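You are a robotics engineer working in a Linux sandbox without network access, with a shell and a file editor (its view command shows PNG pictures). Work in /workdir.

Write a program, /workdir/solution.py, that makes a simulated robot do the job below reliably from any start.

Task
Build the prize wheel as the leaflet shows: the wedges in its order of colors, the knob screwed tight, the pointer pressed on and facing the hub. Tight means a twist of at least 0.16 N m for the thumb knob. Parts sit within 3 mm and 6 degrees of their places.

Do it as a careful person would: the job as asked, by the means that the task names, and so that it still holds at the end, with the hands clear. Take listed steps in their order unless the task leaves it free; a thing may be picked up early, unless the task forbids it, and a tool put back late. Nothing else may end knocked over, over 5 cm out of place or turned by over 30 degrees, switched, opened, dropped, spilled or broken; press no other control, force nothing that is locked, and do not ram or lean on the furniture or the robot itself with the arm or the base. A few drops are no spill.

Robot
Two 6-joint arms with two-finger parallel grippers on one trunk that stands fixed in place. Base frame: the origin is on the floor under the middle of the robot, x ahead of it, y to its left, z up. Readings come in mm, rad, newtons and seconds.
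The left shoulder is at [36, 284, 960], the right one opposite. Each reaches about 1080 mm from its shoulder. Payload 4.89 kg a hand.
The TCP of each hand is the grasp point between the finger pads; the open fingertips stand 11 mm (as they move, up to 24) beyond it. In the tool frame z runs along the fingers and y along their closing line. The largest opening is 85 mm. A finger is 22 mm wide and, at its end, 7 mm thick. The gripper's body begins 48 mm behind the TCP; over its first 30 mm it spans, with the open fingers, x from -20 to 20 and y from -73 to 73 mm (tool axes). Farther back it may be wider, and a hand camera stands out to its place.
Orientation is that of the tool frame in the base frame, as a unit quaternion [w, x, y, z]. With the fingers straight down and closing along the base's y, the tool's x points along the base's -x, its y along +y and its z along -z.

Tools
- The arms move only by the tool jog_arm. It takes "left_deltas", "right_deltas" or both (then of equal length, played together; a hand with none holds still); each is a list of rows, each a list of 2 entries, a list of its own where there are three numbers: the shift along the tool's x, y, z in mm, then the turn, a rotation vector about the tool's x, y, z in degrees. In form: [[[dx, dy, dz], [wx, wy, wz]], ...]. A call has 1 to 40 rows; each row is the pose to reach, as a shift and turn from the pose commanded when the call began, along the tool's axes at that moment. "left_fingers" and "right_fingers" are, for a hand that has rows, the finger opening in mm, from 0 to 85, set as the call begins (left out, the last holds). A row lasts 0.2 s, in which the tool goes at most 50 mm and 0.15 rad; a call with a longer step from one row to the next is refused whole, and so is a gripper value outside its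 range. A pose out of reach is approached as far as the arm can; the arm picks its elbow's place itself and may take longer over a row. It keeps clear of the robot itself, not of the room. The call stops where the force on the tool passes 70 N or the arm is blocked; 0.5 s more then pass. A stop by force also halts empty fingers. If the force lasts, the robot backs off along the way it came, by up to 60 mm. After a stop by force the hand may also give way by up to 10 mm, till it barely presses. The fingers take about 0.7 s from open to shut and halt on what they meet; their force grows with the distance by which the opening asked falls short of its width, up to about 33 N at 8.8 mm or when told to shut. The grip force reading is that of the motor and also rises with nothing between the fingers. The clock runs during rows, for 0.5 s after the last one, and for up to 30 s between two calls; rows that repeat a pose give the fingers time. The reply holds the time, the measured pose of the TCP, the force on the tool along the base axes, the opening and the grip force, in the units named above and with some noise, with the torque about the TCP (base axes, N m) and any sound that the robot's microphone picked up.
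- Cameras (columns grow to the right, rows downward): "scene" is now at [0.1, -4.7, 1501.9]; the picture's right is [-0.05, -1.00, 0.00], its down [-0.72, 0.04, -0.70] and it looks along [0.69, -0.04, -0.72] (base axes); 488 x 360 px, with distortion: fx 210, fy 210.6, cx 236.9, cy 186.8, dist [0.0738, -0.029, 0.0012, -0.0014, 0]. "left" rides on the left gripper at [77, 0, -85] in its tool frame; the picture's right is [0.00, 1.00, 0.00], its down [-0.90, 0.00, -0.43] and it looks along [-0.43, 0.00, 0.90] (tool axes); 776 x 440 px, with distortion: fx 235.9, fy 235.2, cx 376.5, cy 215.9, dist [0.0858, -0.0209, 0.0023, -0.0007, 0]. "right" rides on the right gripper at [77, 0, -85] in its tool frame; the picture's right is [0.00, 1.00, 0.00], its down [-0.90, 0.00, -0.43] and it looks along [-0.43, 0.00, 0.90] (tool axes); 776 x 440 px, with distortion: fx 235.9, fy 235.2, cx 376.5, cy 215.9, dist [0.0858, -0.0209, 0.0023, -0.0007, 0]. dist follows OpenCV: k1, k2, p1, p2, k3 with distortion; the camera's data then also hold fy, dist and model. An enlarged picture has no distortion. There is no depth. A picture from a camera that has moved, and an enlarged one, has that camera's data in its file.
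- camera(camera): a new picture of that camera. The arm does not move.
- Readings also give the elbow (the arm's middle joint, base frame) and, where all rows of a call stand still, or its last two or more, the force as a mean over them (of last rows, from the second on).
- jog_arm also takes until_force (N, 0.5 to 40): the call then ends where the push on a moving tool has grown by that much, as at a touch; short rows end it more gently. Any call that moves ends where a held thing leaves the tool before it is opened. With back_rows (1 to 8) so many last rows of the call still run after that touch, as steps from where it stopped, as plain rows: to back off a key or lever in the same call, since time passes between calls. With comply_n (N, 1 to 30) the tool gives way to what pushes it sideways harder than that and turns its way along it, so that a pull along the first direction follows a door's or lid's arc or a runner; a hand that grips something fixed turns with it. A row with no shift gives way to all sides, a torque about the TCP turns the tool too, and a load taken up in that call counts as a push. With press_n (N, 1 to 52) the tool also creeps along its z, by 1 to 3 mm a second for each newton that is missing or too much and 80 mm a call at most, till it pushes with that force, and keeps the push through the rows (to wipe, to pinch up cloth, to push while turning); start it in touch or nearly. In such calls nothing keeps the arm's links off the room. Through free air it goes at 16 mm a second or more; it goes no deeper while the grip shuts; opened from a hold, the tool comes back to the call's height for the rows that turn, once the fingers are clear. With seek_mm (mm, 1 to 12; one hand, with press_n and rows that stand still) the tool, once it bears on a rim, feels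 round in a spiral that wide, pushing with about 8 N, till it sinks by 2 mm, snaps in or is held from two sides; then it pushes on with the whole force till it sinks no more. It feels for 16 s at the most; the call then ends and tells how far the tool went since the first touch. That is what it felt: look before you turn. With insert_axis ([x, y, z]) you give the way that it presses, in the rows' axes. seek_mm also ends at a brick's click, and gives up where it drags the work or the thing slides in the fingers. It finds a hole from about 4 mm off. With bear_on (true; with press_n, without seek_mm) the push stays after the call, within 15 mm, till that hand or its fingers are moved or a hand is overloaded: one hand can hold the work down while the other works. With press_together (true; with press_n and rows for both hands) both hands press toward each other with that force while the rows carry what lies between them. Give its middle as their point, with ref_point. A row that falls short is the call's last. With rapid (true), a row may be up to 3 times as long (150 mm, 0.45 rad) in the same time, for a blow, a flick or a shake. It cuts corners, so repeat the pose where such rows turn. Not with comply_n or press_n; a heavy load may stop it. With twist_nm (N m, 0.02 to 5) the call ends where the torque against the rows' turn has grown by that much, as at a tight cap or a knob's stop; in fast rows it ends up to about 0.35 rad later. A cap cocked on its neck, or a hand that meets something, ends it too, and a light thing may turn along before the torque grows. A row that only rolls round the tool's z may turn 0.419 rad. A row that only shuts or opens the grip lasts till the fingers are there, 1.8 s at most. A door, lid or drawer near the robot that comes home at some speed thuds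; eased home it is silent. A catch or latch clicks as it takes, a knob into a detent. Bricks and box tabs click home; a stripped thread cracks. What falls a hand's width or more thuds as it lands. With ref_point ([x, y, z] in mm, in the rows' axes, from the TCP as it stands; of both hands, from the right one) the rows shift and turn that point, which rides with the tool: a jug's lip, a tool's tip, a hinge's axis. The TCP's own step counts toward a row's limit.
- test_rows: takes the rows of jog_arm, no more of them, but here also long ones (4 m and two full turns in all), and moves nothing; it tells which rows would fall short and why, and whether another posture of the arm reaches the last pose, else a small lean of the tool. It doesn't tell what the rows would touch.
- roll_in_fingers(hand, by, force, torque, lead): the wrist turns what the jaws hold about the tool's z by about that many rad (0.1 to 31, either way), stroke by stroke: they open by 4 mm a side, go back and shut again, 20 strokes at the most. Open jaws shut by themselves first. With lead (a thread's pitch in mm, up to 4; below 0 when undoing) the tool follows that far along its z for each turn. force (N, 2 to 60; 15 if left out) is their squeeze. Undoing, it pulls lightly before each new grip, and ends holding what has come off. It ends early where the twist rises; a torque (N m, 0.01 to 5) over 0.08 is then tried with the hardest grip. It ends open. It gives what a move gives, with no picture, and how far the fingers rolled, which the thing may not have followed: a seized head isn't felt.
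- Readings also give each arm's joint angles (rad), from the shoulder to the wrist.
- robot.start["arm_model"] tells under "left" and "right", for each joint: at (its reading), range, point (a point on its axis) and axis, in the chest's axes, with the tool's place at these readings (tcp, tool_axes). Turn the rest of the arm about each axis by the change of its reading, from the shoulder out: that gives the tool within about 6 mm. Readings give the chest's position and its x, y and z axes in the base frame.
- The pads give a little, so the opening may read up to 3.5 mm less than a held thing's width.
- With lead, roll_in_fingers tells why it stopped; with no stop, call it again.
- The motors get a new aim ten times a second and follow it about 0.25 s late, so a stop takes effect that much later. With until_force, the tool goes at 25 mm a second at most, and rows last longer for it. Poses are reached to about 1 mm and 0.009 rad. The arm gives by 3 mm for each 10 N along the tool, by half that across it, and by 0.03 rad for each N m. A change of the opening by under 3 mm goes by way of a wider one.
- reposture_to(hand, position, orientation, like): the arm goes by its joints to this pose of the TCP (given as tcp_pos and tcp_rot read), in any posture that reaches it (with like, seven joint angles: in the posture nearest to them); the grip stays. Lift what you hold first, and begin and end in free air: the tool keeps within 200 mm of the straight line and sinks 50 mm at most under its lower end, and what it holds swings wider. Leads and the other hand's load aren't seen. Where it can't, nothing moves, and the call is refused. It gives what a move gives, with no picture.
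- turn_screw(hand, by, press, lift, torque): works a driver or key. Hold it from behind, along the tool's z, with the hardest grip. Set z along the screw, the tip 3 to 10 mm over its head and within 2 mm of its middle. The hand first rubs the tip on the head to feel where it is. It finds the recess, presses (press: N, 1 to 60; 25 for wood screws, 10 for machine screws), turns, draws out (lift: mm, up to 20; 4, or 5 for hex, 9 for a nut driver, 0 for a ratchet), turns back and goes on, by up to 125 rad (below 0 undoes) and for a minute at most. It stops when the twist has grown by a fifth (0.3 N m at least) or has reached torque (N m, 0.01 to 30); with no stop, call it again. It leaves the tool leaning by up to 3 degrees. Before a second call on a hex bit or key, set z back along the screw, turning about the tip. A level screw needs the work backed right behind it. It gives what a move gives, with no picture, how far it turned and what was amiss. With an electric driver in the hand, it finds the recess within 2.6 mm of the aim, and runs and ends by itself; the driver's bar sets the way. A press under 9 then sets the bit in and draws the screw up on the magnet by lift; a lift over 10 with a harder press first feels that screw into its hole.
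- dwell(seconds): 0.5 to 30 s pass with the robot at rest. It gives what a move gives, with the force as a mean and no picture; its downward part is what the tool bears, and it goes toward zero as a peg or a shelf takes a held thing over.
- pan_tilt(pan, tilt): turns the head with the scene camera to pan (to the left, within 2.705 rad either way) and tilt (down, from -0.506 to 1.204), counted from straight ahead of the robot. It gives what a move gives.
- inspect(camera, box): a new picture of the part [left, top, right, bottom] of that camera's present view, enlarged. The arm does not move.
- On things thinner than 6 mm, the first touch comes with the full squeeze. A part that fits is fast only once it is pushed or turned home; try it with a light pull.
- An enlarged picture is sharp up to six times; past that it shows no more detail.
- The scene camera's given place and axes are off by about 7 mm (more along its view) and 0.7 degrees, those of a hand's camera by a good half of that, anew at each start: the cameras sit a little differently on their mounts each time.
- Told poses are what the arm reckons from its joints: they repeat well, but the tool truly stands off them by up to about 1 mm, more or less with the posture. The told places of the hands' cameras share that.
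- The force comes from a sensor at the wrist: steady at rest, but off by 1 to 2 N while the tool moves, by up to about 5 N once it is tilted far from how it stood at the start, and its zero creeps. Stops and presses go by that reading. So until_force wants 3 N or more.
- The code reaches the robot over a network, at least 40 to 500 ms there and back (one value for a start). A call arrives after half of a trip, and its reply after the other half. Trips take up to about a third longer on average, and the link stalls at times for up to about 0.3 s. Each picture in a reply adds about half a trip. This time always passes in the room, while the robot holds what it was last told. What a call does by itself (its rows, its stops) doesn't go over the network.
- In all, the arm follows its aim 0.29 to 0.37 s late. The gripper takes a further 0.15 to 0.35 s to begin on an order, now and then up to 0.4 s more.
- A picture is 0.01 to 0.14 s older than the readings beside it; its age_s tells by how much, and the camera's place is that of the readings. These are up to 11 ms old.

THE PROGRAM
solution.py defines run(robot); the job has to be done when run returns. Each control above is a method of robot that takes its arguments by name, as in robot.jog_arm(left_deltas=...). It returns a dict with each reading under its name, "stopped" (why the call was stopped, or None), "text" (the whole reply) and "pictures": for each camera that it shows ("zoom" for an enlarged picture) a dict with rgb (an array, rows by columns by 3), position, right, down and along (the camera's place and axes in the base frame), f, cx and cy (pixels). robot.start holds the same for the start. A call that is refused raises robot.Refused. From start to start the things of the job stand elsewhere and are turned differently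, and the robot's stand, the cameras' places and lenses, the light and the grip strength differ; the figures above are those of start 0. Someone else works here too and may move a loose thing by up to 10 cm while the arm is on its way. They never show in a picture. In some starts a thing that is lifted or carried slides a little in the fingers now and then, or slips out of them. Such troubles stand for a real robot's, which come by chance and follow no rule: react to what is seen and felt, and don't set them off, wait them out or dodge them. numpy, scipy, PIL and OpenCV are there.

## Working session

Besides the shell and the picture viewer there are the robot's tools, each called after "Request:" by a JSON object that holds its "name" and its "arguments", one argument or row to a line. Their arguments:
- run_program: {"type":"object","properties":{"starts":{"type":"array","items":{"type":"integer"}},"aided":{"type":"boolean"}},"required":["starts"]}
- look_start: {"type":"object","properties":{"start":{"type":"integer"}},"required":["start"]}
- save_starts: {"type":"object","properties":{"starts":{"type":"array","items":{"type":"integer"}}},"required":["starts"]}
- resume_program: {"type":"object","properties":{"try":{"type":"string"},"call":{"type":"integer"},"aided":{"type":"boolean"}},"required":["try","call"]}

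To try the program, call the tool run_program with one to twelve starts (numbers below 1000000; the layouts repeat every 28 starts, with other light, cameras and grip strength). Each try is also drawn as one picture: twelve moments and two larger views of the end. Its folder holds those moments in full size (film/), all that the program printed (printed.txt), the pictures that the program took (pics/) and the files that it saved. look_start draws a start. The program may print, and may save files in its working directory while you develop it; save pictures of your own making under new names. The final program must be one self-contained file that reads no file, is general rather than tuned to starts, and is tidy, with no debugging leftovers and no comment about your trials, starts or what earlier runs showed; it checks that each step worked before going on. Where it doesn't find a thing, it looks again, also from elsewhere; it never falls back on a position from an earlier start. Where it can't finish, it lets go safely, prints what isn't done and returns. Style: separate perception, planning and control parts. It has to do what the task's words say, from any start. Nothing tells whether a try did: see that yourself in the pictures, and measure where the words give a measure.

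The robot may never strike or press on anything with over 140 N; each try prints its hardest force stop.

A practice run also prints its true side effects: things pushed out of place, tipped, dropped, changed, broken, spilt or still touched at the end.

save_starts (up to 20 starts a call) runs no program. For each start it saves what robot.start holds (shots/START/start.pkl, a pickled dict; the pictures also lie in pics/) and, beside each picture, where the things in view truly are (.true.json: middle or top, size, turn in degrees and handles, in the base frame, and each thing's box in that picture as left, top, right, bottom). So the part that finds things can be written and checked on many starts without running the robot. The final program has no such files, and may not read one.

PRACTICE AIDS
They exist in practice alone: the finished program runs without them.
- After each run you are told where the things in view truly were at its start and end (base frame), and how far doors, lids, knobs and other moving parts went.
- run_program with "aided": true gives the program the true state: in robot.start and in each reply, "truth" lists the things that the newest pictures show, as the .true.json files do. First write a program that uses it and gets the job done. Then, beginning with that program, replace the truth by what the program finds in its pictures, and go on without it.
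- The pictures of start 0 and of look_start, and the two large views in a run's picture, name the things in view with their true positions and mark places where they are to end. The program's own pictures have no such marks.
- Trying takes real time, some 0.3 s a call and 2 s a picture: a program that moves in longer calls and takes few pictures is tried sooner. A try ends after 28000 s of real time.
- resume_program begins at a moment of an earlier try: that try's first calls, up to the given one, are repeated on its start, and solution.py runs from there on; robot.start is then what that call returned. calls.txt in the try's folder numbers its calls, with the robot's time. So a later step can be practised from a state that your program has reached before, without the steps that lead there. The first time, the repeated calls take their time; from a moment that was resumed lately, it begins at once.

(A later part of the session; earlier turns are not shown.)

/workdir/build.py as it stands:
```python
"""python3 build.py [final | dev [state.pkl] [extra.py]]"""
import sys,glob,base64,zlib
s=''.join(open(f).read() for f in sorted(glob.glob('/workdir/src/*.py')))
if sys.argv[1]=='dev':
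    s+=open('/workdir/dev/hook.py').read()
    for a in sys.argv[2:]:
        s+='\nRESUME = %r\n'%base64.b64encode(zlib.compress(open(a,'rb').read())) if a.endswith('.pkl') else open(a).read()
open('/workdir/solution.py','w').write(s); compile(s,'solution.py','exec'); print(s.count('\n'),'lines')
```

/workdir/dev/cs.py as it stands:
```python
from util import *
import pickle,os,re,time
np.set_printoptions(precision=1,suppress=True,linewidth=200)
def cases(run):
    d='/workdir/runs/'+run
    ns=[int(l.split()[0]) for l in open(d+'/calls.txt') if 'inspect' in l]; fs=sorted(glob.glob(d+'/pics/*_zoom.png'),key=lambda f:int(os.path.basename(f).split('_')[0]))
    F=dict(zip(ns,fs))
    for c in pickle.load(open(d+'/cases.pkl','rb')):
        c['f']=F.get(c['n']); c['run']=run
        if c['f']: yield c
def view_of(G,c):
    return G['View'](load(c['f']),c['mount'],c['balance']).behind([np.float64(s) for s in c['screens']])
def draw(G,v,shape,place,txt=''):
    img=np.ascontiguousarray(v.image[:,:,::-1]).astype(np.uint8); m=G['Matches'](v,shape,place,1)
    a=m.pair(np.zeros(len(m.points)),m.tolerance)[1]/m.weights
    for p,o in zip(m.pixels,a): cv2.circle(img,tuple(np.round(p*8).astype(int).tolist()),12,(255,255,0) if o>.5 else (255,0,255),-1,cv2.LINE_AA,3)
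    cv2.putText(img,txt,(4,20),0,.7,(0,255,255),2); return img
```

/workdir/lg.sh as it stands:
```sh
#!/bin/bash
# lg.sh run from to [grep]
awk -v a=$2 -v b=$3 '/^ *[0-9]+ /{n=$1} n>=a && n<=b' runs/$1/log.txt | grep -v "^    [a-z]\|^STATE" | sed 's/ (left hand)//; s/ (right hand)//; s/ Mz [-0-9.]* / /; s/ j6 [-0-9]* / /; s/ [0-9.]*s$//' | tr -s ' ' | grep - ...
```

View /tmp/m.png

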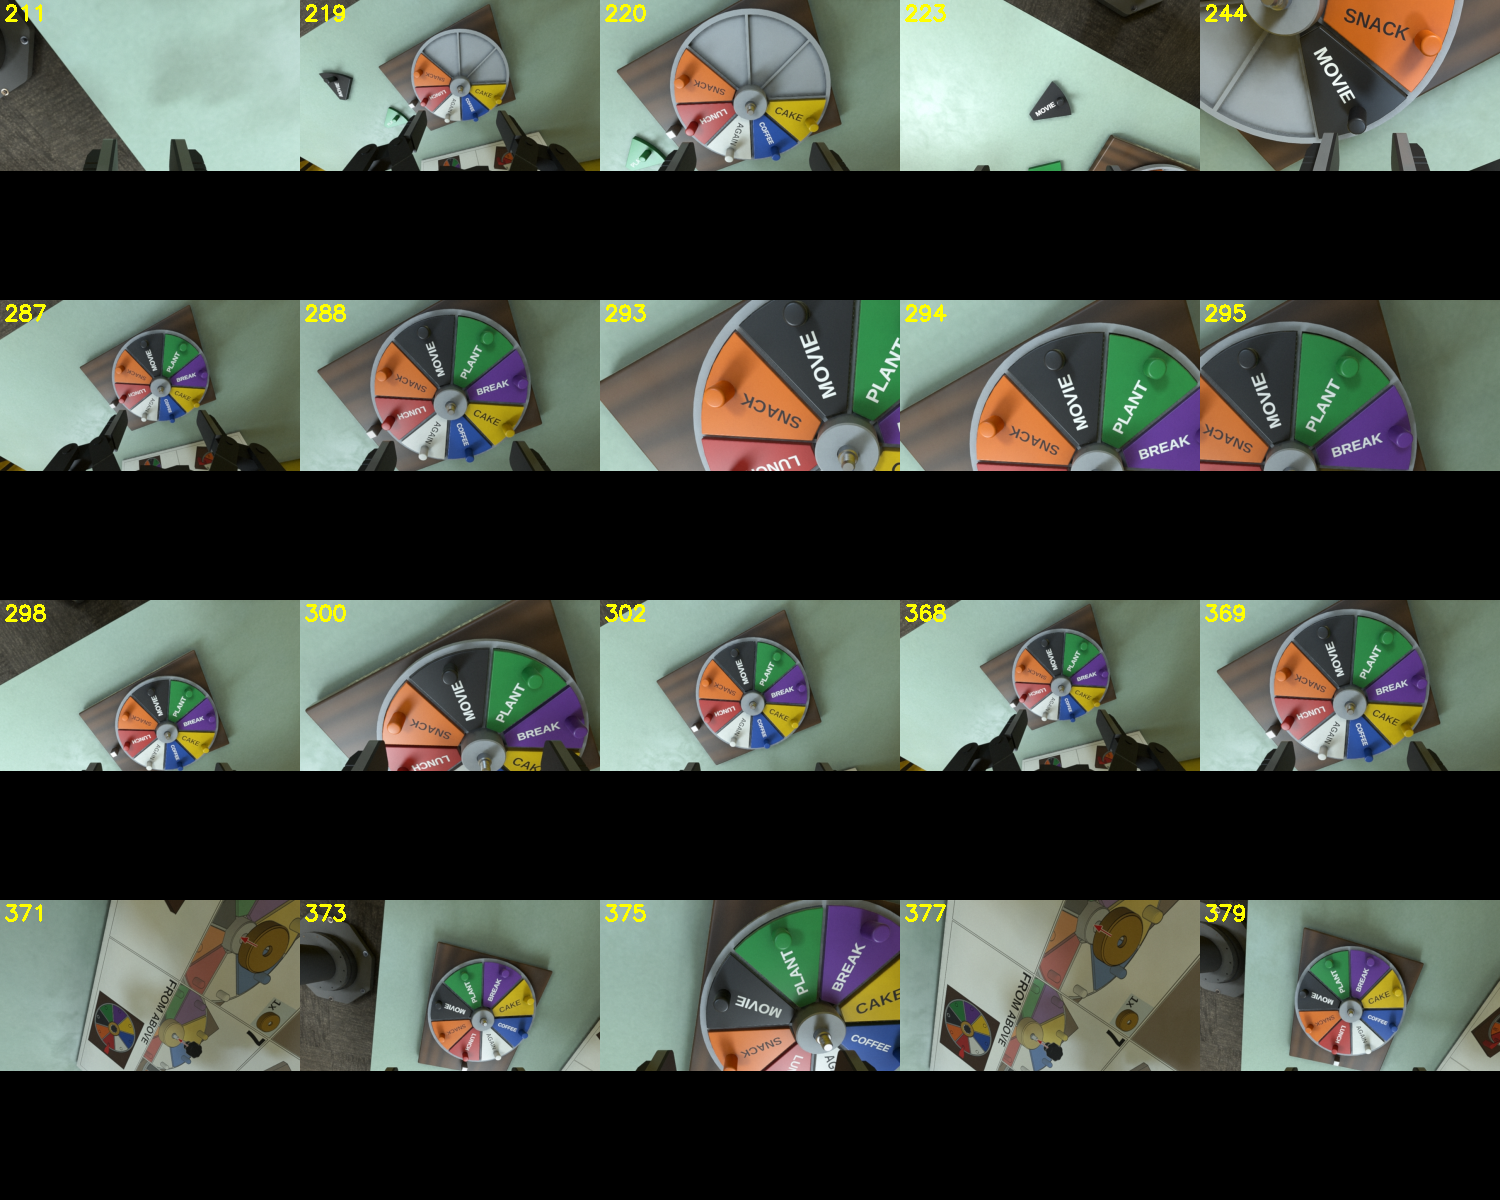

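```bash
cd /workdir && python3 build.py dev
```

```text
2196 lines
```

Request:
{"name": "run_program", "arguments": {
  "starts": [2819,2801,2809,2813,2815,2816],
  "aided": true
}}

```text
start 2819: the program ran to its end; ended at 1031 s after 491 calls; force stops 0; side effects: none; picture: runs/023_start2819/film.png
truly, at the start (base frame, mm): wheel stand middle [739.0, 117.0, 778.0], turned -87.0 degrees; glide collar middle [674.0, -70.0, 745.0], turned -91.0 degrees; ribbed disc middle [797.0, 408.0, 754.0], turned -80.0 degrees; red wedge middle [759.0, -207.0, 753.0], turned -4.0 degrees; white wedge middle [590.0, -117.0, 753.0], turned 178.0 degrees; blue wedge middle [922.0, -65.0, 753.0], turned -81.0 degrees; yellow wedge middle [623.0, -325.0, 753.0], turned -94.0 degrees; purple wedge middle [887.0, -240.0, 753.0], turned 58.0 degrees; green wedge middle [781.0, -92.0, 753.0], turned 108.0 degrees; black wedge middle [579.0, -221.0, 753.0], turned -152.0 degrees; orange wedge middle [776.0, -309.0, 753.0], turned -119.0 degrees; hub cover middle [589.0, 512.0, 749.0], turned 27.0 degrees; thumb knob middle [562.0, 353.0, 753.0], turned 61.0 degrees; arrow pointer middle [760.0, 611.0, 766.0], turned -59.0 degrees
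truly, at the end (base frame, mm): wheel stand middle [738.0, 117.0, 778.0], turned -87.0 degrees; glide collar middle [737.0, 137.0, 765.0], turned -57.0 degrees; ribbed disc middle [737.0, 137.0, 784.0], turned -87.0 degrees; red wedge middle [740.0, 79.0, 789.0], turned -87.0 degrees; white wedge middle [781.0, 98.0, 789.0], turned -42.0 degrees; blue wedge middle [794.0, 140.0, 789.0], turned 3.0 degrees; yellow wedge middle [777.0, 180.0, 789.0], turned 48.0 degrees; purple wedge middle [734.0, 195.0, 789.0], turned 93.0 degrees; green wedge middle [693.0, 176.0, 789.0], turned 138.0 degrees; black wedge middle [679.0, 134.0, 789.0], turned -177.0 degrees; orange wedge middle [698.0, 93.0, 789.0], turned -132.0 degrees; hub cover middle [737.0, 137.0, 794.0], turned -15.0 degrees; thumb knob middle [737.0, 137.0, 818.0], turned 48.0 degrees; arrow pointer middle [743.0, 30.0, 786.0], turned -87.0 degrees
50 Trouble with the collar: the fingers don't hold it
166 Trouble with the red wedge: the fingers don't hold it
272 Trouble with the purple wedge: it doesn't sit right
423 The knob took a twist of 0.51 N m
432 Trouble with the pointer: the fingers don't hold it
491 The prize wheel is complete.
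calls 491 cpu 228 wall 1763

start 2801: the program ran to its end; ended at 867 s after 421 calls; force stops 0; side effects: none; picture: runs/023_start2801/film.png
truly, at the start (base frame, mm): wheel stand middle [745.0, 44.0, 778.0], turned -90.0 degrees; glide collar middle [583.0, 224.0, 745.0], turned -92.0 degrees; ribbed disc middle [809.0, 363.0, 754.0], turned 106.0 degrees; red wedge middle [836.0, -426.0, 753.0], turned 55.0 degrees; white wedge middle [553.0, -38.0, 753.0], turned 51.0 degrees; blue wedge middle [584.0, -436.0, 753.0], turned 93.0 degrees; yellow wedge middle [622.0, -286.0, 753.0], turned -171.0 degrees; purple wedge middle [960.0, -140.0, 753.0], turned 9.0 degrees; green wedge middle [918.0, -251.0, 753.0], turned 25.0 degrees; black wedge middle [784.0, -238.0, 753.0], turned 53.0 degrees; orange wedge middle [658.0, -183.0, 753.0], turned -167.0 degrees; hub cover middle [606.0, 439.0, 749.0], turned 47.0 degrees; thumb knob middle [624.0, 520.0, 753.0], turned 155.0 degrees; arrow pointer middle [641.0, 322.0, 766.0], turned 126.0 degrees
truly, at the end (base frame, mm): wheel stand middle [744.0, 43.0, 778.0], turned -90.0 degrees; glide collar middle [745.0, 63.0, 765.0], turned -99.0 degrees; ribbed disc middle [744.0, 63.0, 784.0], turned 90.0 degrees; red wedge middle [745.0, 4.0, 789.0], turned -91.0 degrees; white wedge middle [786.0, 21.0, 789.0], turned -46.0 degrees; blue wedge middle [802.0, 63.0, 789.0], turned 0.0 degrees; yellow wedge middle [786.0, 105.0, 789.0], turned 45.0 degrees; purple wedge middle [745.0, 122.0, 789.0], turned 89.0 degrees; green wedge middle [703.0, 105.0, 789.0], turned 134.0 degrees; black wedge middle [686.0, 63.0, 789.0], turned 180.0 degrees; orange wedge middle [702.0, 22.0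, 789.0], turned -135.0 degrees; hub cover middle [744.0, 64.0, 794.0], turned 21.0 degrees; thumb knob middle [744.0, 63.0, 818.0], turned 90.0 degrees; arrow pointer middle [744.0, -44.0, 786.0], turned -91.0 degrees
35 Trouble with the kit: the right camera's views disagree
384 The knob took a twist of 0.48 N m
421 The prize wheel is complete.
calls 421 cpu 123 wall 1359

start 2809: the program ran to its end; ended at 1130 s after 551 calls; force stops 0; side effects: none; picture: runs/023_start2809/film.png
truly, at the start (base frame, mm): wheel stand middle [900.0, 60.0, 778.0], turned -90.0 degrees; glide collar middle [713.0, 145.0, 745.0], turned 158.0 degrees; ribbed disc middle [950.0, 344.0, 754.0], turned -160.0 degrees; red wedge middle [866.0, -256.0, 753.0], turned -78.0 degrees; white wedge middle [712.0, -152.0, 753.0], turned -56.0 degrees; blue wedge middle [907.0, -357.0, 753.0], turned -8.0 degrees; yellow wedge middle [895.0, -484.0, 753.0], turned 98.0 degrees; purple wedge middle [915.0, -132.0, 753.0], turned 17.0 degrees; green wedge middle [1042.0, -144.0, 753.0], turned 180.0 degrees; black wedge middle [755.0, -357.0, 753.0], turned 20.0 degrees; orange wedge middle [1099.0, -373.0, 753.0], turned -140.0 degrees; hub cover middle [760.0, 382.0, 749.0], turned 23.0 degrees; thumb knob middle [827.0, 550.0, 753.0], turned 19.0 degrees; arrow pointer middle [753.0, 246.0, 766.0], turned 57.0 degrees
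truly, at the end (base frame, mm): wheel stand middle [904.0, 58.0, 778.0], turned -91.0 degrees; glide collar middle [904.0, 78.0, 765.0], turned 161.0 degrees; ribbed disc middle [904.0, 78.0, 784.0], turned 173.0 degrees; red wedge middle [897.0, 21.0, 789.0], turned -97.0 degrees; white wedge middle [940.0, 32.0, 789.0], turned -52.0 degrees; blue wedge middle [962.0, 71.0, 789.0], turned -7.0 degrees; yellow wedge middle [949.0, 114.0, 789.0], turned 38.0 degrees; purple wedge middle [911.0, 135.0, 789.0], turned 83.0 degrees; green wedge middle [868.0, 124.0, 789.0], turned 128.0 degrees; black wedge middle [846.0, 85.0, 789.0], turned 173.0 degrees; orange wedge middle [858.0, 43.0, 789.0], turned -142.0 degrees; hub cover middle [904.0, 79.0, 794.0], turned -7.0 degrees; thumb knob middle [904.0, 78.0, 818.0], turned -45.0 degrees; arrow pointer middle [903.0, -29.0, 786.0], turned -91.0 degrees
46 Trouble with the collar: the collar is not where it was
109 Trouble with the yellow wedge: it doesn't sit right
149 Trouble with the blue wedge: there is no clear way for the hand
474 The knob took a twist of 0.05 N m
510 The knob took a twist of 0.49 N m
551 The prize wheel is complete.
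calls 551 cpu 211 wall 2082

start 2813: the program ran to its end; ended at 802 s after 394 calls; force stops 0; side effects: none; picture: runs/023_start2813/film.png
truly, at the start (base frame, mm): wheel stand middle [803.0, -53.0, 778.0], turned -93.0 degrees; glide collar middle [638.0, 8.0, 745.0], turned 156.0 degrees; ribbed disc middle [824.0, 267.0, 754.0], turned -84.0 degrees; red wedge middle [829.0, -505.0, 753.0], turned 92.0 degrees; white wedge middle [605.0, -131.0, 753.0], turned -45.0 degrees; blue wedge middle [884.0, -340.0, 753.0], turned 90.0 degrees; yellow wedge middle [677.0, -519.0, 753.0], turned -120.0 degrees; purple wedge middle [770.0, -250.0, 753.0], turned 105.0 degrees; green wedge middle [893.0, -243.0, 753.0], turned -174.0 degrees; black wedge middle [645.0, -309.0, 753.0], turned 89.0 degrees; orange wedge middle [775.0, -368.0, 753.0], turned 56.0 degrees; hub cover middle [649.0, 154.0, 749.0], turned 154.0 degrees; thumb knob middle [661.0, 391.0, 753.0], turned -58.0 degrees; arrow pointer middle [638.0, 323.0, 766.0], turned -139.0 degrees
truly, at the end (base frame, mm): wheel stand middle [803.0, -53.0, 778.0], turned -93.0 degrees; glide collar middle [804.0, -33.0, 765.0], turned 158.0 degrees; ribbed disc middle [804.0, -33.0, 784.0], turned -95.0 degrees; red wedge middle [799.0, -91.0, 789.0], turned -95.0 degrees; white wedge middle [842.0, -77.0, 789.0], turned -50.0 degrees; blue wedge middle [862.0, -38.0, 789.0], turned -5.0 degrees; yellow wedge middle [848.0, 5.0, 789.0], turned 41.0 degrees; purple wedge middle [809.0, 25.0, 789.0], turned 85.0 degrees; green wedge middle [766.0, 11.0, 789.0], turned 130.0 degrees; black wedge middle [746.0, -28.0, 789.0], turned 175.0 degrees; orange wedge middle [759.0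, -71.0, 789.0], turned -140.0 degrees; hub cover middle [803.0, -33.0, 794.0], turned 144.0 degrees; thumb knob middle [804.0, -33.0, 818.0], turned -139.0 degrees; arrow pointer middle [798.0, -140.0, 786.0], turned -94.0 degrees
14 Trouble with the kit: the left camera's views disagree
362 The knob took a twist of 0.78 N m
394 The prize wheel is complete.
calls 394 cpu 122 wall 1315

start 2815: the program ran to its end; ended at 810 s after 419 calls; force stops 0; side effects: none; picture: runs/023_start2815/film.png
truly, at the start (base frame, mm): wheel stand middle [824.0, 102.0, 778.0], turned -87.0 degrees; glide collar middle [643.0, 160.0, 745.0], turned -151.0 degrees; ribbed disc middle [860.0, 372.0, 754.0], turned -15.0 degrees; red wedge middle [769.0, -267.0, 753.0], turned 6.0 degrees; white wedge middle [678.0, -85.0, 753.0], turned -3.0 degrees; blue wedge middle [906.0, -328.0, 753.0], turned -19.0 degrees; yellow wedge middle [668.0, -387.0, 753.0], turned 5.0 degrees; purple wedge middle [790.0, -164.0, 753.0], turned 170.0 degrees; green wedge middle [898.0, -126.0, 753.0], turned -38.0 degrees; black wedge middle [647.0, -213.0, 753.0], turned 13.0 degrees; orange wedge middle [798.0, -409.0, 753.0], turned 99.0 degrees; hub cover middle [632.0, 332.0, 749.0], turned -75.0 degrees; thumb knob middle [700.0, 615.0, 753.0], turned -85.0 degrees; arrow pointer middle [687.0, 468.0, 766.0], turned 85.0 degrees
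truly, at the end (base frame, mm): wheel stand middle [823.0, 102.0, 778.0], turned -87.0 degrees; glide collar middle [822.0, 122.0, 765.0], turned -159.0 degrees; ribbed disc middle [822.0, 122.0, 784.0], turned -47.0 degrees; red wedge middle [820.0, 64.0, 789.0], turned -92.0 degrees; white wedge middle [862.0, 79.0, 789.0], turned -47.0 degrees; blue wedge middle [881.0, 120.0, 789.0], turned -2.0 degrees; yellow wedge middle [864.0, 161.0, 789.0], turned 43.0 degrees; purple wedge middle [824.0, 180.0, 789.0], turned 88.0 degrees; green wedge middle [782.0, 165.0, 789.0], turned 133.0 degrees; black wedge middle [764.0, 125.0, 789.0], turned 178.0 degrees; orange wedge middle [780.0, 83.0, 789.0], turned -137.0 degrees; hub cover middle [822.0, 122.0, 794.0], turned -88.0 degrees; thumb knob middle [822.0, 122.0, 818.0], turned -132.0 degrees; arrow pointer middle [827.0, 15.0, 786.0], turned -87.0 degrees
16 Trouble with the kit: the left camera's views disagree
177 Trouble with the orange wedge: the fingers don't hold it
386 The knob took a twist of 0.44 N m
419 The prize wheel is complete.
calls 419 cpu 161 wall 1299

start 2816: the program ran to its end; ended at 1046 s after 432 calls; force stops 0; side effects: none; picture: runs/023_start2816/film.png
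truly, at the start (base frame, mm): wheel stand middle [805.0, -18.0, 778.0], turned 172.0 degrees; glide collar middle [953.0, 162.0, 745.0], turned -152.0 degrees; ribbed disc middle [875.0, 327.0, 754.0], turned 91.0 degrees; red wedge middle [694.0, -440.0, 753.0], turned 48.0 degrees; white wedge middle [718.0, -210.0, 753.0], turned -159.0 degrees; blue wedge middle [1040.0, -265.0, 753.0], turned 147.0 degrees; yellow wedge middle [865.0, -324.0, 753.0], turned 119.0 degrees; purple wedge middle [820.0, -195.0, 753.0], turned 89.0 degrees; green wedge middle [937.0, -201.0, 753.0], turned -175.0 degrees; black wedge middle [704.0, -320.0, 753.0], turned -2.0 degrees; orange wedge middle [934.0, -468.0, 753.0], turned 102.0 degrees; hub cover middle [703.0, 272.0, 749.0], turned -120.0 degrees; thumb knob middle [689.0, 539.0, 753.0], turned -9.0 degrees; arrow pointer middle [796.0, 515.0, 766.0], turned -24.0 degrees
truly, at the end (base frame, mm): wheel stand middle [804.0, -18.0, 778.0], turned 172.0 degrees; glide collar middle [824.0, -21.0, 765.0], turned -157.0 degrees; ribbed disc middle [824.0, -21.0, 784.0], turned 80.0 degrees; red wedge middle [767.0, -11.0, 789.0], turned 170.0 degrees; white wedge middle [775.0, -54.0, 789.0], turned -145.0 degrees; blue wedge middle [814.0, -78.0, 789.0], turned -100.0 degrees; yellow wedge middle [858.0, -69.0, 789.0], turned -55.0 degrees; purple wedge middle [881.0, -31.0, 789.0], turned -10.0 degrees; green wedge middle [872.0, 13.0, 789.0], turned 35.0 degrees; black wedge middle [834.0, 37.0, 789.0], turned 80.0 degrees; orange wedge middle [790.0, 27.0, 789.0], turned 125.0 degrees; hub cover middle [824.0, -21.0, 794.0], turned -143.0 degrees; thumb knob middle [824.0, -21.0, 818.0], turned -53.0 degrees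; arrow pointer middle [718.0, -6.0, 786.0], turned 171.0 degrees
223 Trouble with the green wedge: it doesn't sit right
397 The knob took a twist of 0.38 N m
432 The prize wheel is complete.
calls 432 cpu 150 wall 1572
```

```bash
cd /workdir && for r in 2819 2801 2809 2813 2815 2816; do echo == $r; grep "sight black" runs/023_start$r/log.txt | tr -s ' ' | cut -c1-200; done; echo; W=200 ./lg.sh 023_start2813 8 15 "sight|calib"; W=200 ./lg.sh 023_start2815 8 17 "sight|calib"; W=200 ./lg.sh 023_start2801 24 36 "sight|calib"
```

```text
== 2819
219 sight black wedge [ 558.5 -233.1 739.3] y-151.8 t0.1 sup 0.89 col 0.04 mis -0.75 moved [ 0.4 1.9 -0.7 -0.1 0. 0.1] free [-0.3 -0.4 0.4] 0.90 err [-0.7 1. -0.7 -0.1 0. 0.2] tilt 0 0.1s
234 sight black wedge [655.8 133.3 776.1] y-177.6 t0.0 sup 0.85 col 0.06 mis -0.70 moved [-0.7 -0.6 1.2 0.1 -0.1 -0.3] free [ 0.2 -0.3 -0. ] 0.87 err [-1.3 -0.1 0.1 -0. -0. 0.4] tilt 0 0.1s
311 sight black wedge [655.7 132.9 775.9] y-177.1 t0.0 sup 0.88 col 0.05 mis -0.73 moved [-0.8 -0.6 -0.2 0.1 -0.1 0. ] free [ 0.4 -0.3 -0.8] 0.88 err [-1.3 -1.1 -0.1 0. -0. -0.1] tilt 0 0.1s
== 2801
209 sight black wedge [ 797.3 -218.7 739.8] y53.4 t0.0 sup 0.90 col 0.01 mis -0.79 moved [-0.2 0.7 -0.2 0. -0. 0.2] free [-0.1 0.2 -0.1] 0.91 err [-1.1 1. -0.2 0. -0. 0.4] tilt 0 0.1s
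224 sight black wedge [660.9 64.9 775.8] y178.5 t0.0 sup 0.91 col 0.02 mis -0.80 moved [-0.1 -0.1 0.6 -0. -0.2 -0.1] free [-0.1 -0. 0.2] 0.91 err [ 1.6 0.6 -0.2 -0. 0. -0.5] tilt 0 0.1s
273 sight black wedge [662.3 65. 776.3] y179.6 t0.1 sup 0.85 col 0.05 mis -0.69 moved [-0. -0.1 0.1 -0. -0.1 0.2] free [ 0.7 0.4 -0.7] 0.86 err [ 0.2 -0.6 0.3 0.1 -0. 0.6] tilt 0 0.1s
== 2809
253 sight black wedge [ 778.7 -347.3 740. ] y20.3 t0.1 sup 0.93 col 0.01 mis -0.82 moved [-0.1 1.8 -0. 0.1 -0. 0.2] free [ 0.1 0.6 -0.3] 0.93 err [ 1.1 1. -0. 0.1 -0. 0.3] tilt 0 0.1s
269 sight black wedge [818.5 90.1 776. ] y173.6 t0.1 sup 0.86 col 0.03 mis -0.73 moved [ 0.1 -0.2 0.1 0.2 -0.5 -0.5] free [-0. -0.9 -0.1] 0.88 err [-0.8 -0.7 -0. -0.1 -0. -0.4] tilt 0 0.1s
327 sight black wedge [817.3 88.1 774.3] y174.0 t1.5 sup 0.88 col 0.04 mis -0.74 moved [ 0.4 0.1 -1.4 1.1 -1.3 0.3] free [ 0. -0.1 0. ] 0.88 err [ 0.1 1.4 -1.7 1.1 -1.1 -0. ] tilt 0 0.1s
== 2813
187 sight black wedge [ 644.6 -283.1 739.9] y88.4 t0.1 sup 0.91 col 0.02 mis -0.79 moved [ 0.7 1. -0.1 -0.1 -0.1 -0.5] free [-0.1 -0.4 -0.5] 0.92 err [ 1.4 0.9 -0.1 -0.1 -0.1 -0.6] tilt 0 0.1s
202 sight black wedge [721.1 -27. 775.5] y176.7 t0.0 sup 0.93 col 0.02 mis -0.81 moved [-0. -0.5 0.6 0.2 -0.2 -0.6] free [-0.3 -0.3 -0.1] 0.93 err [ 0.5 -0.7 -0.5 -0. -0. -0.3] tilt 0 0.1s
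248 sight black wedge [721.1 -24.8 776.1] y175.3 t0.1 sup 0.85 col 0.02 mis -0.73 moved [-0.4 -0.1 0.5 0. -0. 0.2] free [ 0.2 -0.3 -0.4] 0.86 err [ 0.6 -1. 0.1 -0.1 -0. 0.3] tilt 0 0.1s
== 2815
212 sight black wedge [ 672.4 -207.5 739.4] y12.9 t0.0 sup 0.87 col 0.02 mis -0.75 moved [ 0.9 0.1 -0.6 -0. -0. -0.4] free [-0.4 -0.4 -0. ] 0.88 err [ 1.5 -0.3 -0.6 -0. -0. -0.1] tilt 0 0.1s
228 sight black wedge [741.8 127.1 776. ] y176.0 t0.0 sup 0.87 col 0.02 mis -0.75 moved [-0.1 -1.5 0.8 -0.2 0.2 -1. ] free [ 0. 0.1 -0.2] 0.87 err [-1.2 0.6 -0. 0. -0. -0. ] tilt 0 0.1s
277 sight black wedge [739.8 124.3 773.8] y178.1 t0.3 sup 0.92 col 0.02 mis -0.80 moved [-0.4 -0.1 -2.5 0.3 -0.1 0.2] free [-1.5 0.1 0.4] 0.88 err [ 0.7 0.6 -2.2 0.3 -0.1 0.1] tilt 0 0.1s
== 2816
173 sight black wedge [ 728.2 -322.4 739.8] y-2.4 t0.0 sup 0.85 col 0.03 mis -0.71 moved [ 1.2 0.4 -0.2 -0. -0. 0.1] free [-0.1 -0.2 -0.1] 0.85 err [-0.2 -1.5 -0.2 -0. -0. -0.4] tilt 0 0.1s
188 sight black wedge [844. 59.4 776. ] y77.0 t0.0 sup 0.85 col 0.02 mis -0.74 moved [1.1 2.4 0.6 0.4 0.1 1.6] free [-0.1 -0.5 1.2] 0.87 err [-1.3 -0.8 0. 0. 0. -0. ] tilt 0 0.1s
284 sight black wedge [838.3 60. 776.2] y79.8 t0.1 sup 0.90 col 0.02 mis -0.78 moved [ 0.3 0.5 -0.3 -0. -0. 0.1] free [ 0.2 -0.2 0.3] 0.91 err [-1.1 -0.3 0.2 -0.1 0. -0.2] tilt 0 0.1s

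11 sight disc [825.1 266.2 739.4] y6.3 t0.1 sup 0.67 col 0.10 mis -0.47 moved [ 9.4 7.5 -0.6 -0. 0. -0.2] free [-1.7 -0.1 -0.2] 0.75 err [ 1. -0.9 -0.6 -0. 0. 0.3] tilt 0
12 sight disc [825.6 266.3 737.6] y6.3 t0.1 sup 0.71 col 0.10 mis -0.51 moved [ 0.4 0. -1.8 -0. -0.2 0. ] free [-0.1 -0. -0. ] 0.71 err [ 1.5 -0.9 -2.4 -0.1 -0.1 0.3] tilt 0
calib [0.0, 0.31, -2.61, 0.07, 0.02, 0.01] loss 0.41
14 sight disc [826.1 271.1 727.6] y6.3 t0.2 sup 0.91 col 0.10 mis -0.71 moved [ 2.1 4.3 -12.4 0.1 -0.2 -0. ] free [-0. 0. -0.] 0.91 err [ 2.5 3.9 -12.4 0.1 -0.2 0.3] tilt 0
calib [1.78, 3.87, -12.77, 0.55, -0.12, -0.09] loss 3.27
11 sight disc [862.6 367.9 734.3] y30.3 t0.2 sup 0.77 col 0.10 mis -0.57 moved [-11.4 16.6 -5.7 0.2 -0.1 0.7] free [-0.1 0. -0. ] 0.77 err [ 0.2 -4.8 -5.7 0.2 -0.1 0.3] tilt 0
12 sight disc [862.5 367.9 734.1] y30.3 t0.3 sup 0.76 col 0.10 mis -0.56 moved [-0. 0. -0.2 0.1 -0. 0. ] free [-0. 0. 0.] 0.76 err [ 0.2 -4.8 -5.9 0.3 -0.1 0.3] tilt 0
calib [-0.0, 0.74, -6.15, -0.05, -0.13, -0.06] loss 0.30
14 sight disc [862.8 372.8 743.8] y30.2 t0.2 sup 0.79 col 0.10 mis -0.59 moved [ 4.6 3.6 3.8 0.1 -0.1 -0. ] free [-0. 0. -0.] 0.79 err [ 2.9 -0.7 3.8 0.1 -0.1 0.2] tilt 0
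calib [3.35, -0.32, -4.41, 0.36, 0.1, -0.01] loss 1.06
16 sight disc [860. 371.7 750.1] y30.2 t0.6 sup 0.93 col 0.10 mis -0.73 moved [ 1.1 -0.9 10.1 0.5 0.1 -0. ] free [0. 0. 0.] 0.93 err [-0.1 -0.2 10.1 0.5 0.1 0.2] tilt 0
calib [-1.87, -5.97, 0.22, -0.72, 1.35, -0.6] loss 3.48
26 sight blue wedge [ 582. -419.6 740.3] y93.7 t0.1 sup 0.76 col 0.03 mis -0.62 moved [-4. -8.5 0.3 -0. 0.1 1.2] free [ 0.5 -0.1 1.7] 0.79 err [-8.1 1.1 0.3 -0. 0.1 0.7] tilt 0
27 sight blue wedge [ 581.8 -419.8 740.4] y93.6 t0.1 sup 0.84 col 0.04 mis -0.70 moved [-0.2 0.2 0.1 0. 0. -0. ] free [0.2 0.4 1.6] 0.91 err [-8.3 1.3 0.4 0. 0.1 0.6] tilt 0
calib [-0.0, -0.13, 1.08, -0.07, 0.16, 0.08] loss 0.41
29 sight blue wedge [ 585.9 -415.8 748.3] y93.5 t2.6 sup 0.73 col 0.02 mis -0.61 moved [ 3. -3.8 8.3 -2.2 -1.4 -0.1] free [-0. -0.1 -1. ] 0.73 err [-4.4 -3. 8.3 -2.2 -1.4 0.5] tilt 0
calib [4.77, -4.34, 6.26, -0.71, 0.0, -0.12] loss 1.47
31 sight blue wedge [ 582.2 -414. 736.3] y93.6 t0.8 sup 0.92 col 0.03 mis -0.79 moved [ 0.6 -0.8 -3.7 -0.5 0.6 -0.3] free [-0. 0. 0.] 0.92 err [-2.4 0.6 -3.7 -0.5 0.6 0.6] tilt 0
calib [4.04, -0.99, 3.23, -0.08, 0.3, 0.92] loss 2.33
33 sight blue wedge [ 580.1 -412.4 739.1] y92.7 t0.2 sup 0.89 col 0.05 mis -0.75 moved [ 1.2 1.4 -0.9 -0. -0.2 -0.2] free [-0.7 -0.4 0.1] 0.93 err [-0.7 2.6 -0.9 -0. -0.2 -0.3] tilt 0
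calib [5.49, 2.11, 3.18, 0.66, 0.07, 1.86] loss 2.42
35 sight blue wedge [ 585. -412.3 739.4] y91.7 t0.2 sup 0.91 col 0.01 mis -0.80 moved [ 0.3 -4. -0.6 0.2 0. -0.2] free [-0. 0.5 0. ] 0.94 err [-0.9 -2.2 -0.6 0.2 0. -1.3] tilt 0
calib [3.25, -1.5, 2.79, -0.2, 0.78, 0.52] loss 3.06
```

```bash
cd /workdir && W=200 ./lg.sh 023_start2816 214 234; echo; W=200 ./lg.sh 023_start2819 263 273;  echo; W=200 ./lg.sh 023_start2809 92 110
```

```text
214 group disc [823.9 -20.1 770. ] y167.3 t0.1 sup 0.63 moved [-1.3 2.2] 0.2 err [ 1. 0.3 0. -0. 0.1 0.3] tilt 0
 215 522s l n3 until=10.0 [891. 25. 825.1] F [-0.9 0. 0.2] g 11.6 19.7 
216 load [ 0.1 0.2 0.1 -0.6 -0.7 0.5] sup 0.90
217 group disc [823.9 -20. 770. ] y167.2 t0.1 sup 0.68 moved [-0. 0.] -0.1 err [ 1.1 0.3 -0. 0.1 0. 0.2] tilt 0
 218 526s l n3 until=10.0 [891.1 25.1 822. ] F [-0.8 0.1 0.4] g 11.6 19.9 
 219 529s l n6 until=5.0 [891.5 24.9 812.1] F [-0.8 0.9 2.6] g 11.6 20.2 row 6: TOUCH
 left -0.1
 220 531s l n1 fingers=28.0 [891.5 24.9 812.3] F [-1.3 0.5 0.7] g 28.1 0.1 
 221 534s l n4 until=10.0 [891.5 24.8 852.9] F [-0.1 0.6 0.2] g 28.1 0.1 
222 sight green wedge [892.9 24.9 777.1] y32.2 t3.6 sup 0.90 col 0.04 mis -0.76 moved [-0.7 0.8 1.3 3.2 2.1 -0.3] free [-0.1 -0.4 0.2] 0.89 err [-0.3 1.2 1.1 3. 2.1 0.2] tilt 4
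223 group disc [823.6 -20.7 770. ] y167.5 t0.1 sup 0.64 moved [-0.3 -0.7] 0.3 err [ 0.4 -0.2 0. -0.1 0.1 0.5] tilt 0
is_on green wedge False [-0.1 1.3 0.9 3. 2.2 -0.3]
## Trouble with the green wedge: it doesn't sit right
 224 541s l n20 [ 382.6 380.7 1171.6] F [-0.6 0.8 0.6] g 28.1 0.1 
 225 543s l n3 until=10.0 [ 379.5 380.1 1170.5] F [-0.5 0. 0.2] g 28.1 0.1 
survey 21.4s missing []
 229 571s r n18 fingers=85.0 [822.9 -20.4 889.5] F [-0.1 1.2 -0.1] g 85.3 0.0 
230 group stand [824.8 -22. 740.5] y172.1 t0.2 sup 0.82 moved [ 1.2 -1.3] 0.1 err [-0.2 1.2 0.5 -0.1 0.1 0.1] tilt 0
231 group disc [824.6 -22.2 770.6] y167.2 t0.1 sup 0.67 moved [-0.2 -0.2] -0.3 err [-0.8 1.1 0.6 0. 0.1 0.2] tilt 0
 232 578s r n18 [ 380.1 -379.1 1170. ] F [-0.2 1.5 -0.3] g 85.3 0.1 
 233 584s l n21 fingers=85.0 [1041.6 251.5 908.7] F [-1.4 1.1 1.3] g 84.8 0.0 
234 sight green wedge NONE 7.0s [1125.8 226.9 740. ] y-165.9 t0.0 err [304.3 49.2 -36. 0. 0. 162.1] tilt 4

263 group disc [735.6 138. 770.6] y-87.5 t0.1 sup 0.64 moved [-0.9 -0.1] 0.4 err [-1.1 -1.4 0.6 -0. 0.1 0.5] tilt 0
 264 565s r n3 until=10.0 [730.9 218.9 825.7] F [ 0.3 -0.4 0.5] g 11.5 37.5 
265 load [ 0.3 0.1 0.4 0. -0. 0.1] sup 0.92
266 group disc [735.6 138.2 770.7] y-87.5 t0.1 sup 0.64 moved [-0. 0.2] -0.0 err [-1.3 -1.4 0.7 -0. 0. 0.5] tilt 0
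 267 568s r n3 until=10.0 [730.8 218.9 822.7] F [ 0.3 -0.3 0.7] g 11.5 37.5 
 268 570s r n6 until=5.0 [731.4 219.4 813.7] F [ 0.3 -0.5 2.3] g 11.5 37.2 row 6: TOUCH
 left 0.5
 269 571s r n1 fingers=28.0 [731.1 219.2 812.7] F [ 0.2 -0.5 0.6] g 27.6 0.1 
 270 574s r n4 until=10.0 [731. 219.3 853.8] F [0.4 0.2 0.2] g 27.6 0.0 
271 sight purple wedge [730.3 219.8 778.4] y92.0 t3.7 sup 0.93 col 0.03 mis -0.80 moved [-1.4 1.5 1.1 3.5 1.4 -0.4] free [0. 0.1 0. ] 0.93 err [1.3 1.8 2.4 3.5 1.2 0. ] tilt 4
272 group disc [736.1 138.3 770.5] y-87.6 t0.1 sup 0.65 moved [0.6 0.1] -0.1 err [-1.3 -0.8 0.5 -0.1 0.1 -0.6] tilt 0
is_on purple wedge False [-1.4 2.4 1.8 3.4 1.2 -0.4]
## Trouble with the purple wedge: it doesn't sit right
 273 581s r n22 [ 381.1 -378.7 1172.2] F [0.1 0. 0.2] g 27.6 0.0 

 92 224s r n18 fingers=28.0 [ 890.3 -470.8 816.4] F [-1.6 -0.6 -1.6] g 27.9 0.0 
93 sight yellow wedge [ 891.5 -460.1 739.6] y98.0 t0.1 sup 0.89 col 0.16 mis -0.64 moved [ 2.2 2.2 -0.4 0.1 0. 0.2] free [-0.1 0.1 0. ] 0.90 err [-0.4 0.1 -0.4 0.1 0. -0. ] tilt 0
 94 226s r n3 until=10.0 [ 887.4 -469.6 798.1] F [-1.6 -1.4 -0.5] g 27.9 0.0 
 95 228s r n6 until=5.0 [ 887.8 -469.3 774.4] F [-1.2 -1. -1.1] g 27.9 0.1 
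 left -0.1
 96 229s r n1 fingers=0.0 [ 887.9 -469.3 774.5] F [-1.4 -0.7 -1.2] g 12.0 41.3 
 97 231s r n3 until=10.0 [ 888.1 -468.9 786.7] F [-1.3 -1.1 -2. ] g 12.0 41.9 
 98 239s r n37 [949.3 135.1 849. ] F [ 0. 0.2 -0.3] g 12.0 41.9 
99 load [ 1.1 0.3 -0.6 0.3 0. 0.4] sup 0.89
100 group disc [899.2 81.4 769.6] y-90.4 t0.0 sup 0.76 moved [-1.3 2.5] -0.2 err [-1.4 -0.8 -0.4 0. 0. -0.4] tilt 0
 101 242s r n3 until=10.0 [947.5 137. 823.8] F [-0.1 0.1 -0.4] g 12.0 41.8 
102 load [-0. 0.1 0. -0. -0. -0. ] sup 0.86
103 group disc [899.1 81.6 769.5] y-90.3 t0.1 sup 0.77 moved [-0.1 0.2] 0.1 err [-1.6 -0.9 -0.5 0.1 0. -0.3] tilt 0
 104 243s r n3 until=10.0 [947.6 136.6 821. ] F [-0.4 -0.1 0. ] g 12.0 41.7 
 105 246s r n6 until=5.0 [947.7 136.7 811.6] F [ 0.1 -0.1 1.4] g 12.0 42.0 row 6: TOUCH
 left 0.6
 106 247s r n1 fingers=28.0 [947.7 136.7 811.6] F [ 0.2 -0.1 0.1] g 27.6 0.1 
 107 250s r n4 until=10.0 [947.6 136.8 852.1] F [ 0.7 0. -0.6] g 27.6 0.1 
108 sight yellow wedge [956.5 140.8 777.1] y44.5 t3.8 sup 0.94 col 0.11 mis -0.73 moved [-0.5 1.5 0.8 3.4 1.6 -0. ] free [ 0.1 0.2 -0.3] 0.94 err [ 0.4 1.6 1.1 3.5 1.5 -0.5] tilt 4
109 group disc [898.9 81. 769.6] y-90.0 t0.0 sup 0.71 moved [-0.1 -0.6] 0.3 err [-1. -1.1 -0.4 -0. -0. -0. ] tilt 0
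is_on yellow wedge False [-0. 1.6 1.5 3.4 1.5 -0.5]
## Trouble with the yellow wedge: it doesn't sit right
 110 256s r n23 [ 381.1 -382.4 1168.8] F [-0.5 -0.1 -0.1] g 27.6 0.1 
```

```bash
cd /workdir && cat dev/t1.py | head -50 | cut -c1-240; cat src/30_view.py; ls runs/023_start2819/*.pkl | tr '\n' ' '
```

```text
from cs import *
exec(src('10','20','30','40')); G=globals()
def bench_at(run,n):
    f=[f for f in sorted(glob.glob('/workdir/runs/%s/state*.pkl'%run)) if int(f[-7:-4])<=n][-1]; st=pickle.load(open(f,'rb')); B=Bench(); B.table=st['table']
    for p in [B.leaflet,B.stand]+B.parts:
        p.place,p.fitted,k=st['parts'][p.name]
        if k is not None: B.pockets[p]=k
    return B
def run_case(c,out=None):
    B=bench_at(c['run'],c['n']); p=[p for p in B.parts if p.name==c['name']][0]; p.place=c['place']; v=view_of(G,c); t=time.time()
    r=recognise(v,B,p,c['args'][0],True,9); T=c['true'][0]; mid=apply(T,[*p.kind.middle[:2],0]); mid[2]=max(mid[2],740)+13; vis=v.lens.covers(v.project(mid),25)
    r.clarity=misgiving(r,B,p,True); r.ok=r.clarity<-.3 and r.support>.55
    d=norm(apply(r.place,p.kind.middle)[:2]-mid[:2]) if r else -1
    if out is not None:
        img=draw(G,v,p.kind.shape,r.place,'') if r else np.ascontiguousarray(v.image[:,:,::-1]).astype(np.uint8)
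        cv2.putText(img,'%s %d'%(c['run'][9:],c['n']),(4,30),0,1,(0,255,255),2)
        sp=paint_spots(v,B,p,p.centre)
        for q in sp: cv2.circle(img,tuple(v.project(q).astype(int).tolist()),6,(0,255,255),2)
        if sp:
            f=PaintField(v,B,p,sp[0],26).values; img[-159:,:159]=cv2.resize(np.uint8(f*127+128),(159,159),interpolation=0)[...,None]
        out.append(img)
    return vis,d,r,time.time()-t
if __name__=='__main__':
    out=[]
    for a in sys.argv[1:]:
        s,ns=a.split(':')
        for c in cases('016_start'+s if len(s)<4 else s):
            if c['what']=='sight' and str(c['n']) in ns.split(','):
                vis,d,r,t=run_case(c,out); print(s,c['n'],c['name'],'true',c['true'][1],'vis',vis,'d %.0f'%d,r and '%s t%.0f sup %.2f mis %.2f foot %.0f'%(r.ok,tilt_of(r.place),r.support,r.clarity,G[c['name'].split()[-1].upper()].foot(r.pla
    mont(out,'/tmp/m.png',6,.36)
# ======================================================================
# Perception
# ======================================================================

PIXEL_CENTRE = 0.5


def sample(image, pixels):
    """Bilinear samples of an image at a two-dimensional array of pixels."""
    if pixels.size == 0:
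        return np.zeros(pixels.shape[:2] + image.shape[2:], np.float32)
    return cv2.remap(image, pixels.astype(np.float32), None, cv2.INTER_LINEAR,
                     borderMode=cv2.BORDER_REPLICATE)


def gradients(image, blur):
    smooth = cv2.GaussianBlur(image, (0, 0), blur)
    return (cv2.Sobel(smooth, cv2.CV_32F, 1, 0, scale=1 / 8),
            cv2.Sobel(smooth, cv2.CV_32F, 0, 1, scale=1 / 8))


def grown(mask, cells):
    return cv2.dilate(np.uint8(mask), None, iterations=cells) > 0


def told_pose(picture):
    axes = np.column_stack([picture[key] for key in ("right", "down", "along")])
    return pose(picture["position"], Rotation.from_matrix(axes).as_matrix())


class Lens:
    """Maps points in a camera's own frame to pixels."""

    def __init__(self, picture):
        self.focal = np.array([picture["f"], picture.get("fy", picture["f"])])
        self.centre = np.array([picture["cx"], picture["cy"]]) - PIXEL_CENTRE
        self.dist = picture.get("dist", np.zeros(5))
        self.size = np.array(picture["rgb"].shape[1::-1])

    def project(self, points):
        flat = points[..., :2] / np.maximum(points[..., 2:], 1e-3)
        x, y = np.moveaxis(flat, -1, 0)
        k1, k2, p1, p2, k3 = self.dist
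        r2 = np.minimum(x * x + y * y, 1.1 * norm(self.size / 2 / self.focal) ** 2)
        radial = 1 + r2 * (k1 + r2 * (k2 + r2 * k3))
        u, v = np.clip(x, -3, 3), np.clip(y, -3, 3)
        bent = np.stack([x * radial + 2 * p1 * u * v + p2 * (r2 + 2 * u * u),
                         y * radial + 2 * p2 * u * v + p1 * (r2 + 2 * v * v)], axis=-1)
        return bent * self.focal + self.centre

    def covers(self, pixels, margin=2):
        return ((pixels > margin) & (pixels < self.size - 1 - margin)).all(axis=-1)


class View:
    """A picture with its camera.

    mount corrects the told pose and balance the colours; screens are solids in the way.
    """

    def __init__(self, picture, mount=np.eye(4), balance=np.ones(3)):
        self.lens, self.told = Lens(picture), told_pose(picture)
        self.mount, self.balance, self.screens = mount, balance, []
        self.image = np.asarray(picture["rgb"], np.float32)
        self.slopes = gradients(self.image, 0.8)
        self.grain = max(float(np.median(norm(self.slopes[0], axis=2))), 0.3)

    @property
    def pose(self):
        return self.told @ self.mount

    @property
    def eye(self):
        return self.pose[:3, 3]

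    def behind(self, solids):
        view = copy.copy(self)
        view.screens = self.screens + solids
        return view

    def project(self, points, mount=None):
        camera = self.pose if mount is None else self.told @ mount
        return self.lens.project(apply(inv(camera), points))

    def shows(self, points):
        shown = self.lens.covers(self.project(points))
        for planes in self.screens:
            shown &= ~crosses(points, self.eye, planes)
        return shown

    def colours(self, points):
        """The colours at those of the points that show."""
        return sample(self.image, self.project(points)[None])[0][self.shows(points)] * self.balance

    def edges_across(self, pixels, along, span, count):
        """The offsets and strengths (0 to 1) of the best edges that run beside each pixel."""
        normals = along[:, ::-1] * [1, -1]
        offsets = np.arange(-np.ceil(span) - 1, np.ceil(span) + 2)
        line = pixels[:, None] + offsets[:, None] * normals[:, None]
        slope_x, slope_y = (sum(sample(slope, line + k * along[:, None]) for k in (-2, 0, 2)) / 3
                            for slope in self.slopes)
        across, lengthwise = (norm(slope_x * way[:, None, :1] + slope_y * way[:, None, 1:], axis=2)
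                              for way in (normals, along))
        before, middle, after = across[:, :-2], across[:, 1:-1], across[:, 2:]
        is_peak = (middle >= before) & (middle > after) & (middle > 2 * lengthwise[:, 1:-1])
        bend = np.maximum(2 * middle - before - after, 5e-7)
        offsets = offsets[1:-1] + (after - before) / (2 * bend)
        strengths = is_peak * middle ** 1.5 / (middle ** 1.5 + (2 * self.grain) ** 1.5)
        best = np.argsort(-strengths, axis=1)[:, :count]
        return [np.float32(np.take_along_axis(array, best, 1)) for array in (offsets, strengths)]


class Matches:
    """The edge points of a shape that show at a pose, with the picture's edges within reach mm."""

    def __init__(self, view, shape, place, reach):
        eye, screens = apply(inv(place), view.eye), [planes @ place for planes in view.screens]
        points, tangents, weights = shape.seen_from(eye, screens)
        inside = view.lens.covers(view.project(apply(place, points)), 4)
        self.view, self.points = view, points[inside]
        self.weights = weights[inside] / max(weights[inside].sum(), len(shape.points) / 8)
        self.pixels = view.project(apply(place, self.points))
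        along = unit(view.project(apply(place, self.points + 0.1 * tangents[inside])) - self.pixels)
        self.normals = along[:, ::-1] * [1, -1]
        px_per_mm = view.lens.focal[0] / norm(eye)
        self.tolerance = np.hypot(0.7, 0.3 * px_per_mm)
        self.span = max(reach * px_per_mm, 3 * self.tolerance)
        count = 3 + int(reach / 2)
        self.offsets, self.strengths = view.edges_across(self.pixels, along, self.span, count)

    def shifts(self, place, mount=None):
        """How far the points move across their edges, in pixels, for another pose or mount."""
        pixels = self.view.project(apply(place, self.points), mount)
        return ((pixels - self.pixels) * self.normals).sum(1)

    def pair(self, shifts, tolerance):
        """For shifted points: the way to the edge that suits each best, and its support."""
        misses = self.offsets - np.float32(shifts)[..., None]
        agreement = self.strengths * np.exp(-0.5 * (misses / np.float32(tolerance)) ** 2)
        best = agreement.argmax(-1)[..., None]
        misses, agreement = (np.take_along_axis(array, best, -1)[..., 0]
                             for array in (misses, agreement))
        return misses, agreement * self.weights

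    def support(self, shifts):
        """The share of the shape's edges that the picture confirms."""
        return self.pair(shifts, self.tolerance)[1].sum(-1)


EVIDENCE = 60       # what full support weighs against a pose's distance from the guess
SCATTER = np.vstack([np.zeros(6), np.random.default_rng(0).normal(size=(149, 6))])


@dataclass(eq=False)
class Sighting:
    view: View
    place: np.ndarray
    support: float
    clarity: float = 1.0

    @property
    def merit(self):
        return self.support * self.clarity

    def slid(self, point, z):
        """The place, slid along the line of sight till one of its points is at that height."""
        return shift(*along_sight(self.view.eye, point, z) - point) @ self.place

    def standing_at(self, z, kind):
        """The upright pose at that height which looks most like the place."""
        middle = kind.plan.points.mean(0)
        point = apply(self.slid(apply(self.place, middle), z + middle[2]), middle)
        return upright(*point, yaw_of(self.place)) @ shift(*-middle)


def fit(view, shape, guess, spread, tries=len(SCATTER)):
    """The pose near the guess at which the shape's edges meet those in the view best.

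    spread tells how far the guess may be off, along and about the shape's own axes.
    """
    def place_for(values):
        return guess @ motion(values * spread)

    def climb(starts, reach):
        """From each start up to the nearest peak; gives the distinct peaks, the best first."""
        matches, values = Matches(view, shape, place_for(starts[0]), reach), starts
        nudged = starts[0] + np.eye(6) / 100
        slope = 100 * np.array([matches.shifts(place_for(row)) for row in nudged])
        narrowing = np.geomspace(matches.span / 5, matches.tolerance / 2, 7)
        for tolerance in narrowing.clip(matches.tolerance):
            misses, shares = matches.pair((values - starts[0]) @ slope, tolerance)
            pull = shares * EVIDENCE / tolerance ** 2
            stiffness = (pull[:, None] * slope) @ slope.T + np.eye(6)
            force = (pull * misses) @ slope.T - values
            values = values + np.linalg.solve(stiffness, force[..., None])[..., 0]
        shifts = (values - starts[0]) @ slope
        supports, peaks = matches.support(shifts), []
        scores = supports - (values ** 2).sum(1) / (2 * EVIDENCE)
        for k in np.argsort(-scores):
            if (np.abs(shifts[k] - shifts[peaks[:4]]) @ matches.weights > tolerance).all():
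                peaks.append(k)
        return [(scores[k], supports[k], values[k]) for k in peaks[:4]]

    def polish(peak):
        return climb(peak[2][None], 1.5)[0]

    reach = 2 + 2 * max(spread[:2])
    rough = climb(SCATTER[:tries], reach)[0][2]
    peaks = climb(rough + SCATTER[:tries] / 2, 0.7 * reach)
    _, support, values = max(map(polish, peaks[:1 + tries // 40]), key=lambda peak: peak[0])
    return Sighting(view, place_for(values), support)


runs/023_start2819/cases.pkl runs/023_start2819/state044.pkl runs/023_start2819/state081.pkl runs/023_start2819/state098.pkl runs/023_start2819/state119.pkl runs/023_start2819/state138.pkl runs/023_start2819/state158.pkl runs/023_start2819/state198.pkl runs/023_start2819/state216.pkl runs/023_start2819/state235.pkl runs/023_start2819/state254.pkl runs/023_start2819/state302.pkl runs/023_start2819/state333.pkl runs/023_start2819/state423.pkl runs/023_start2819/state489.pkl 
```

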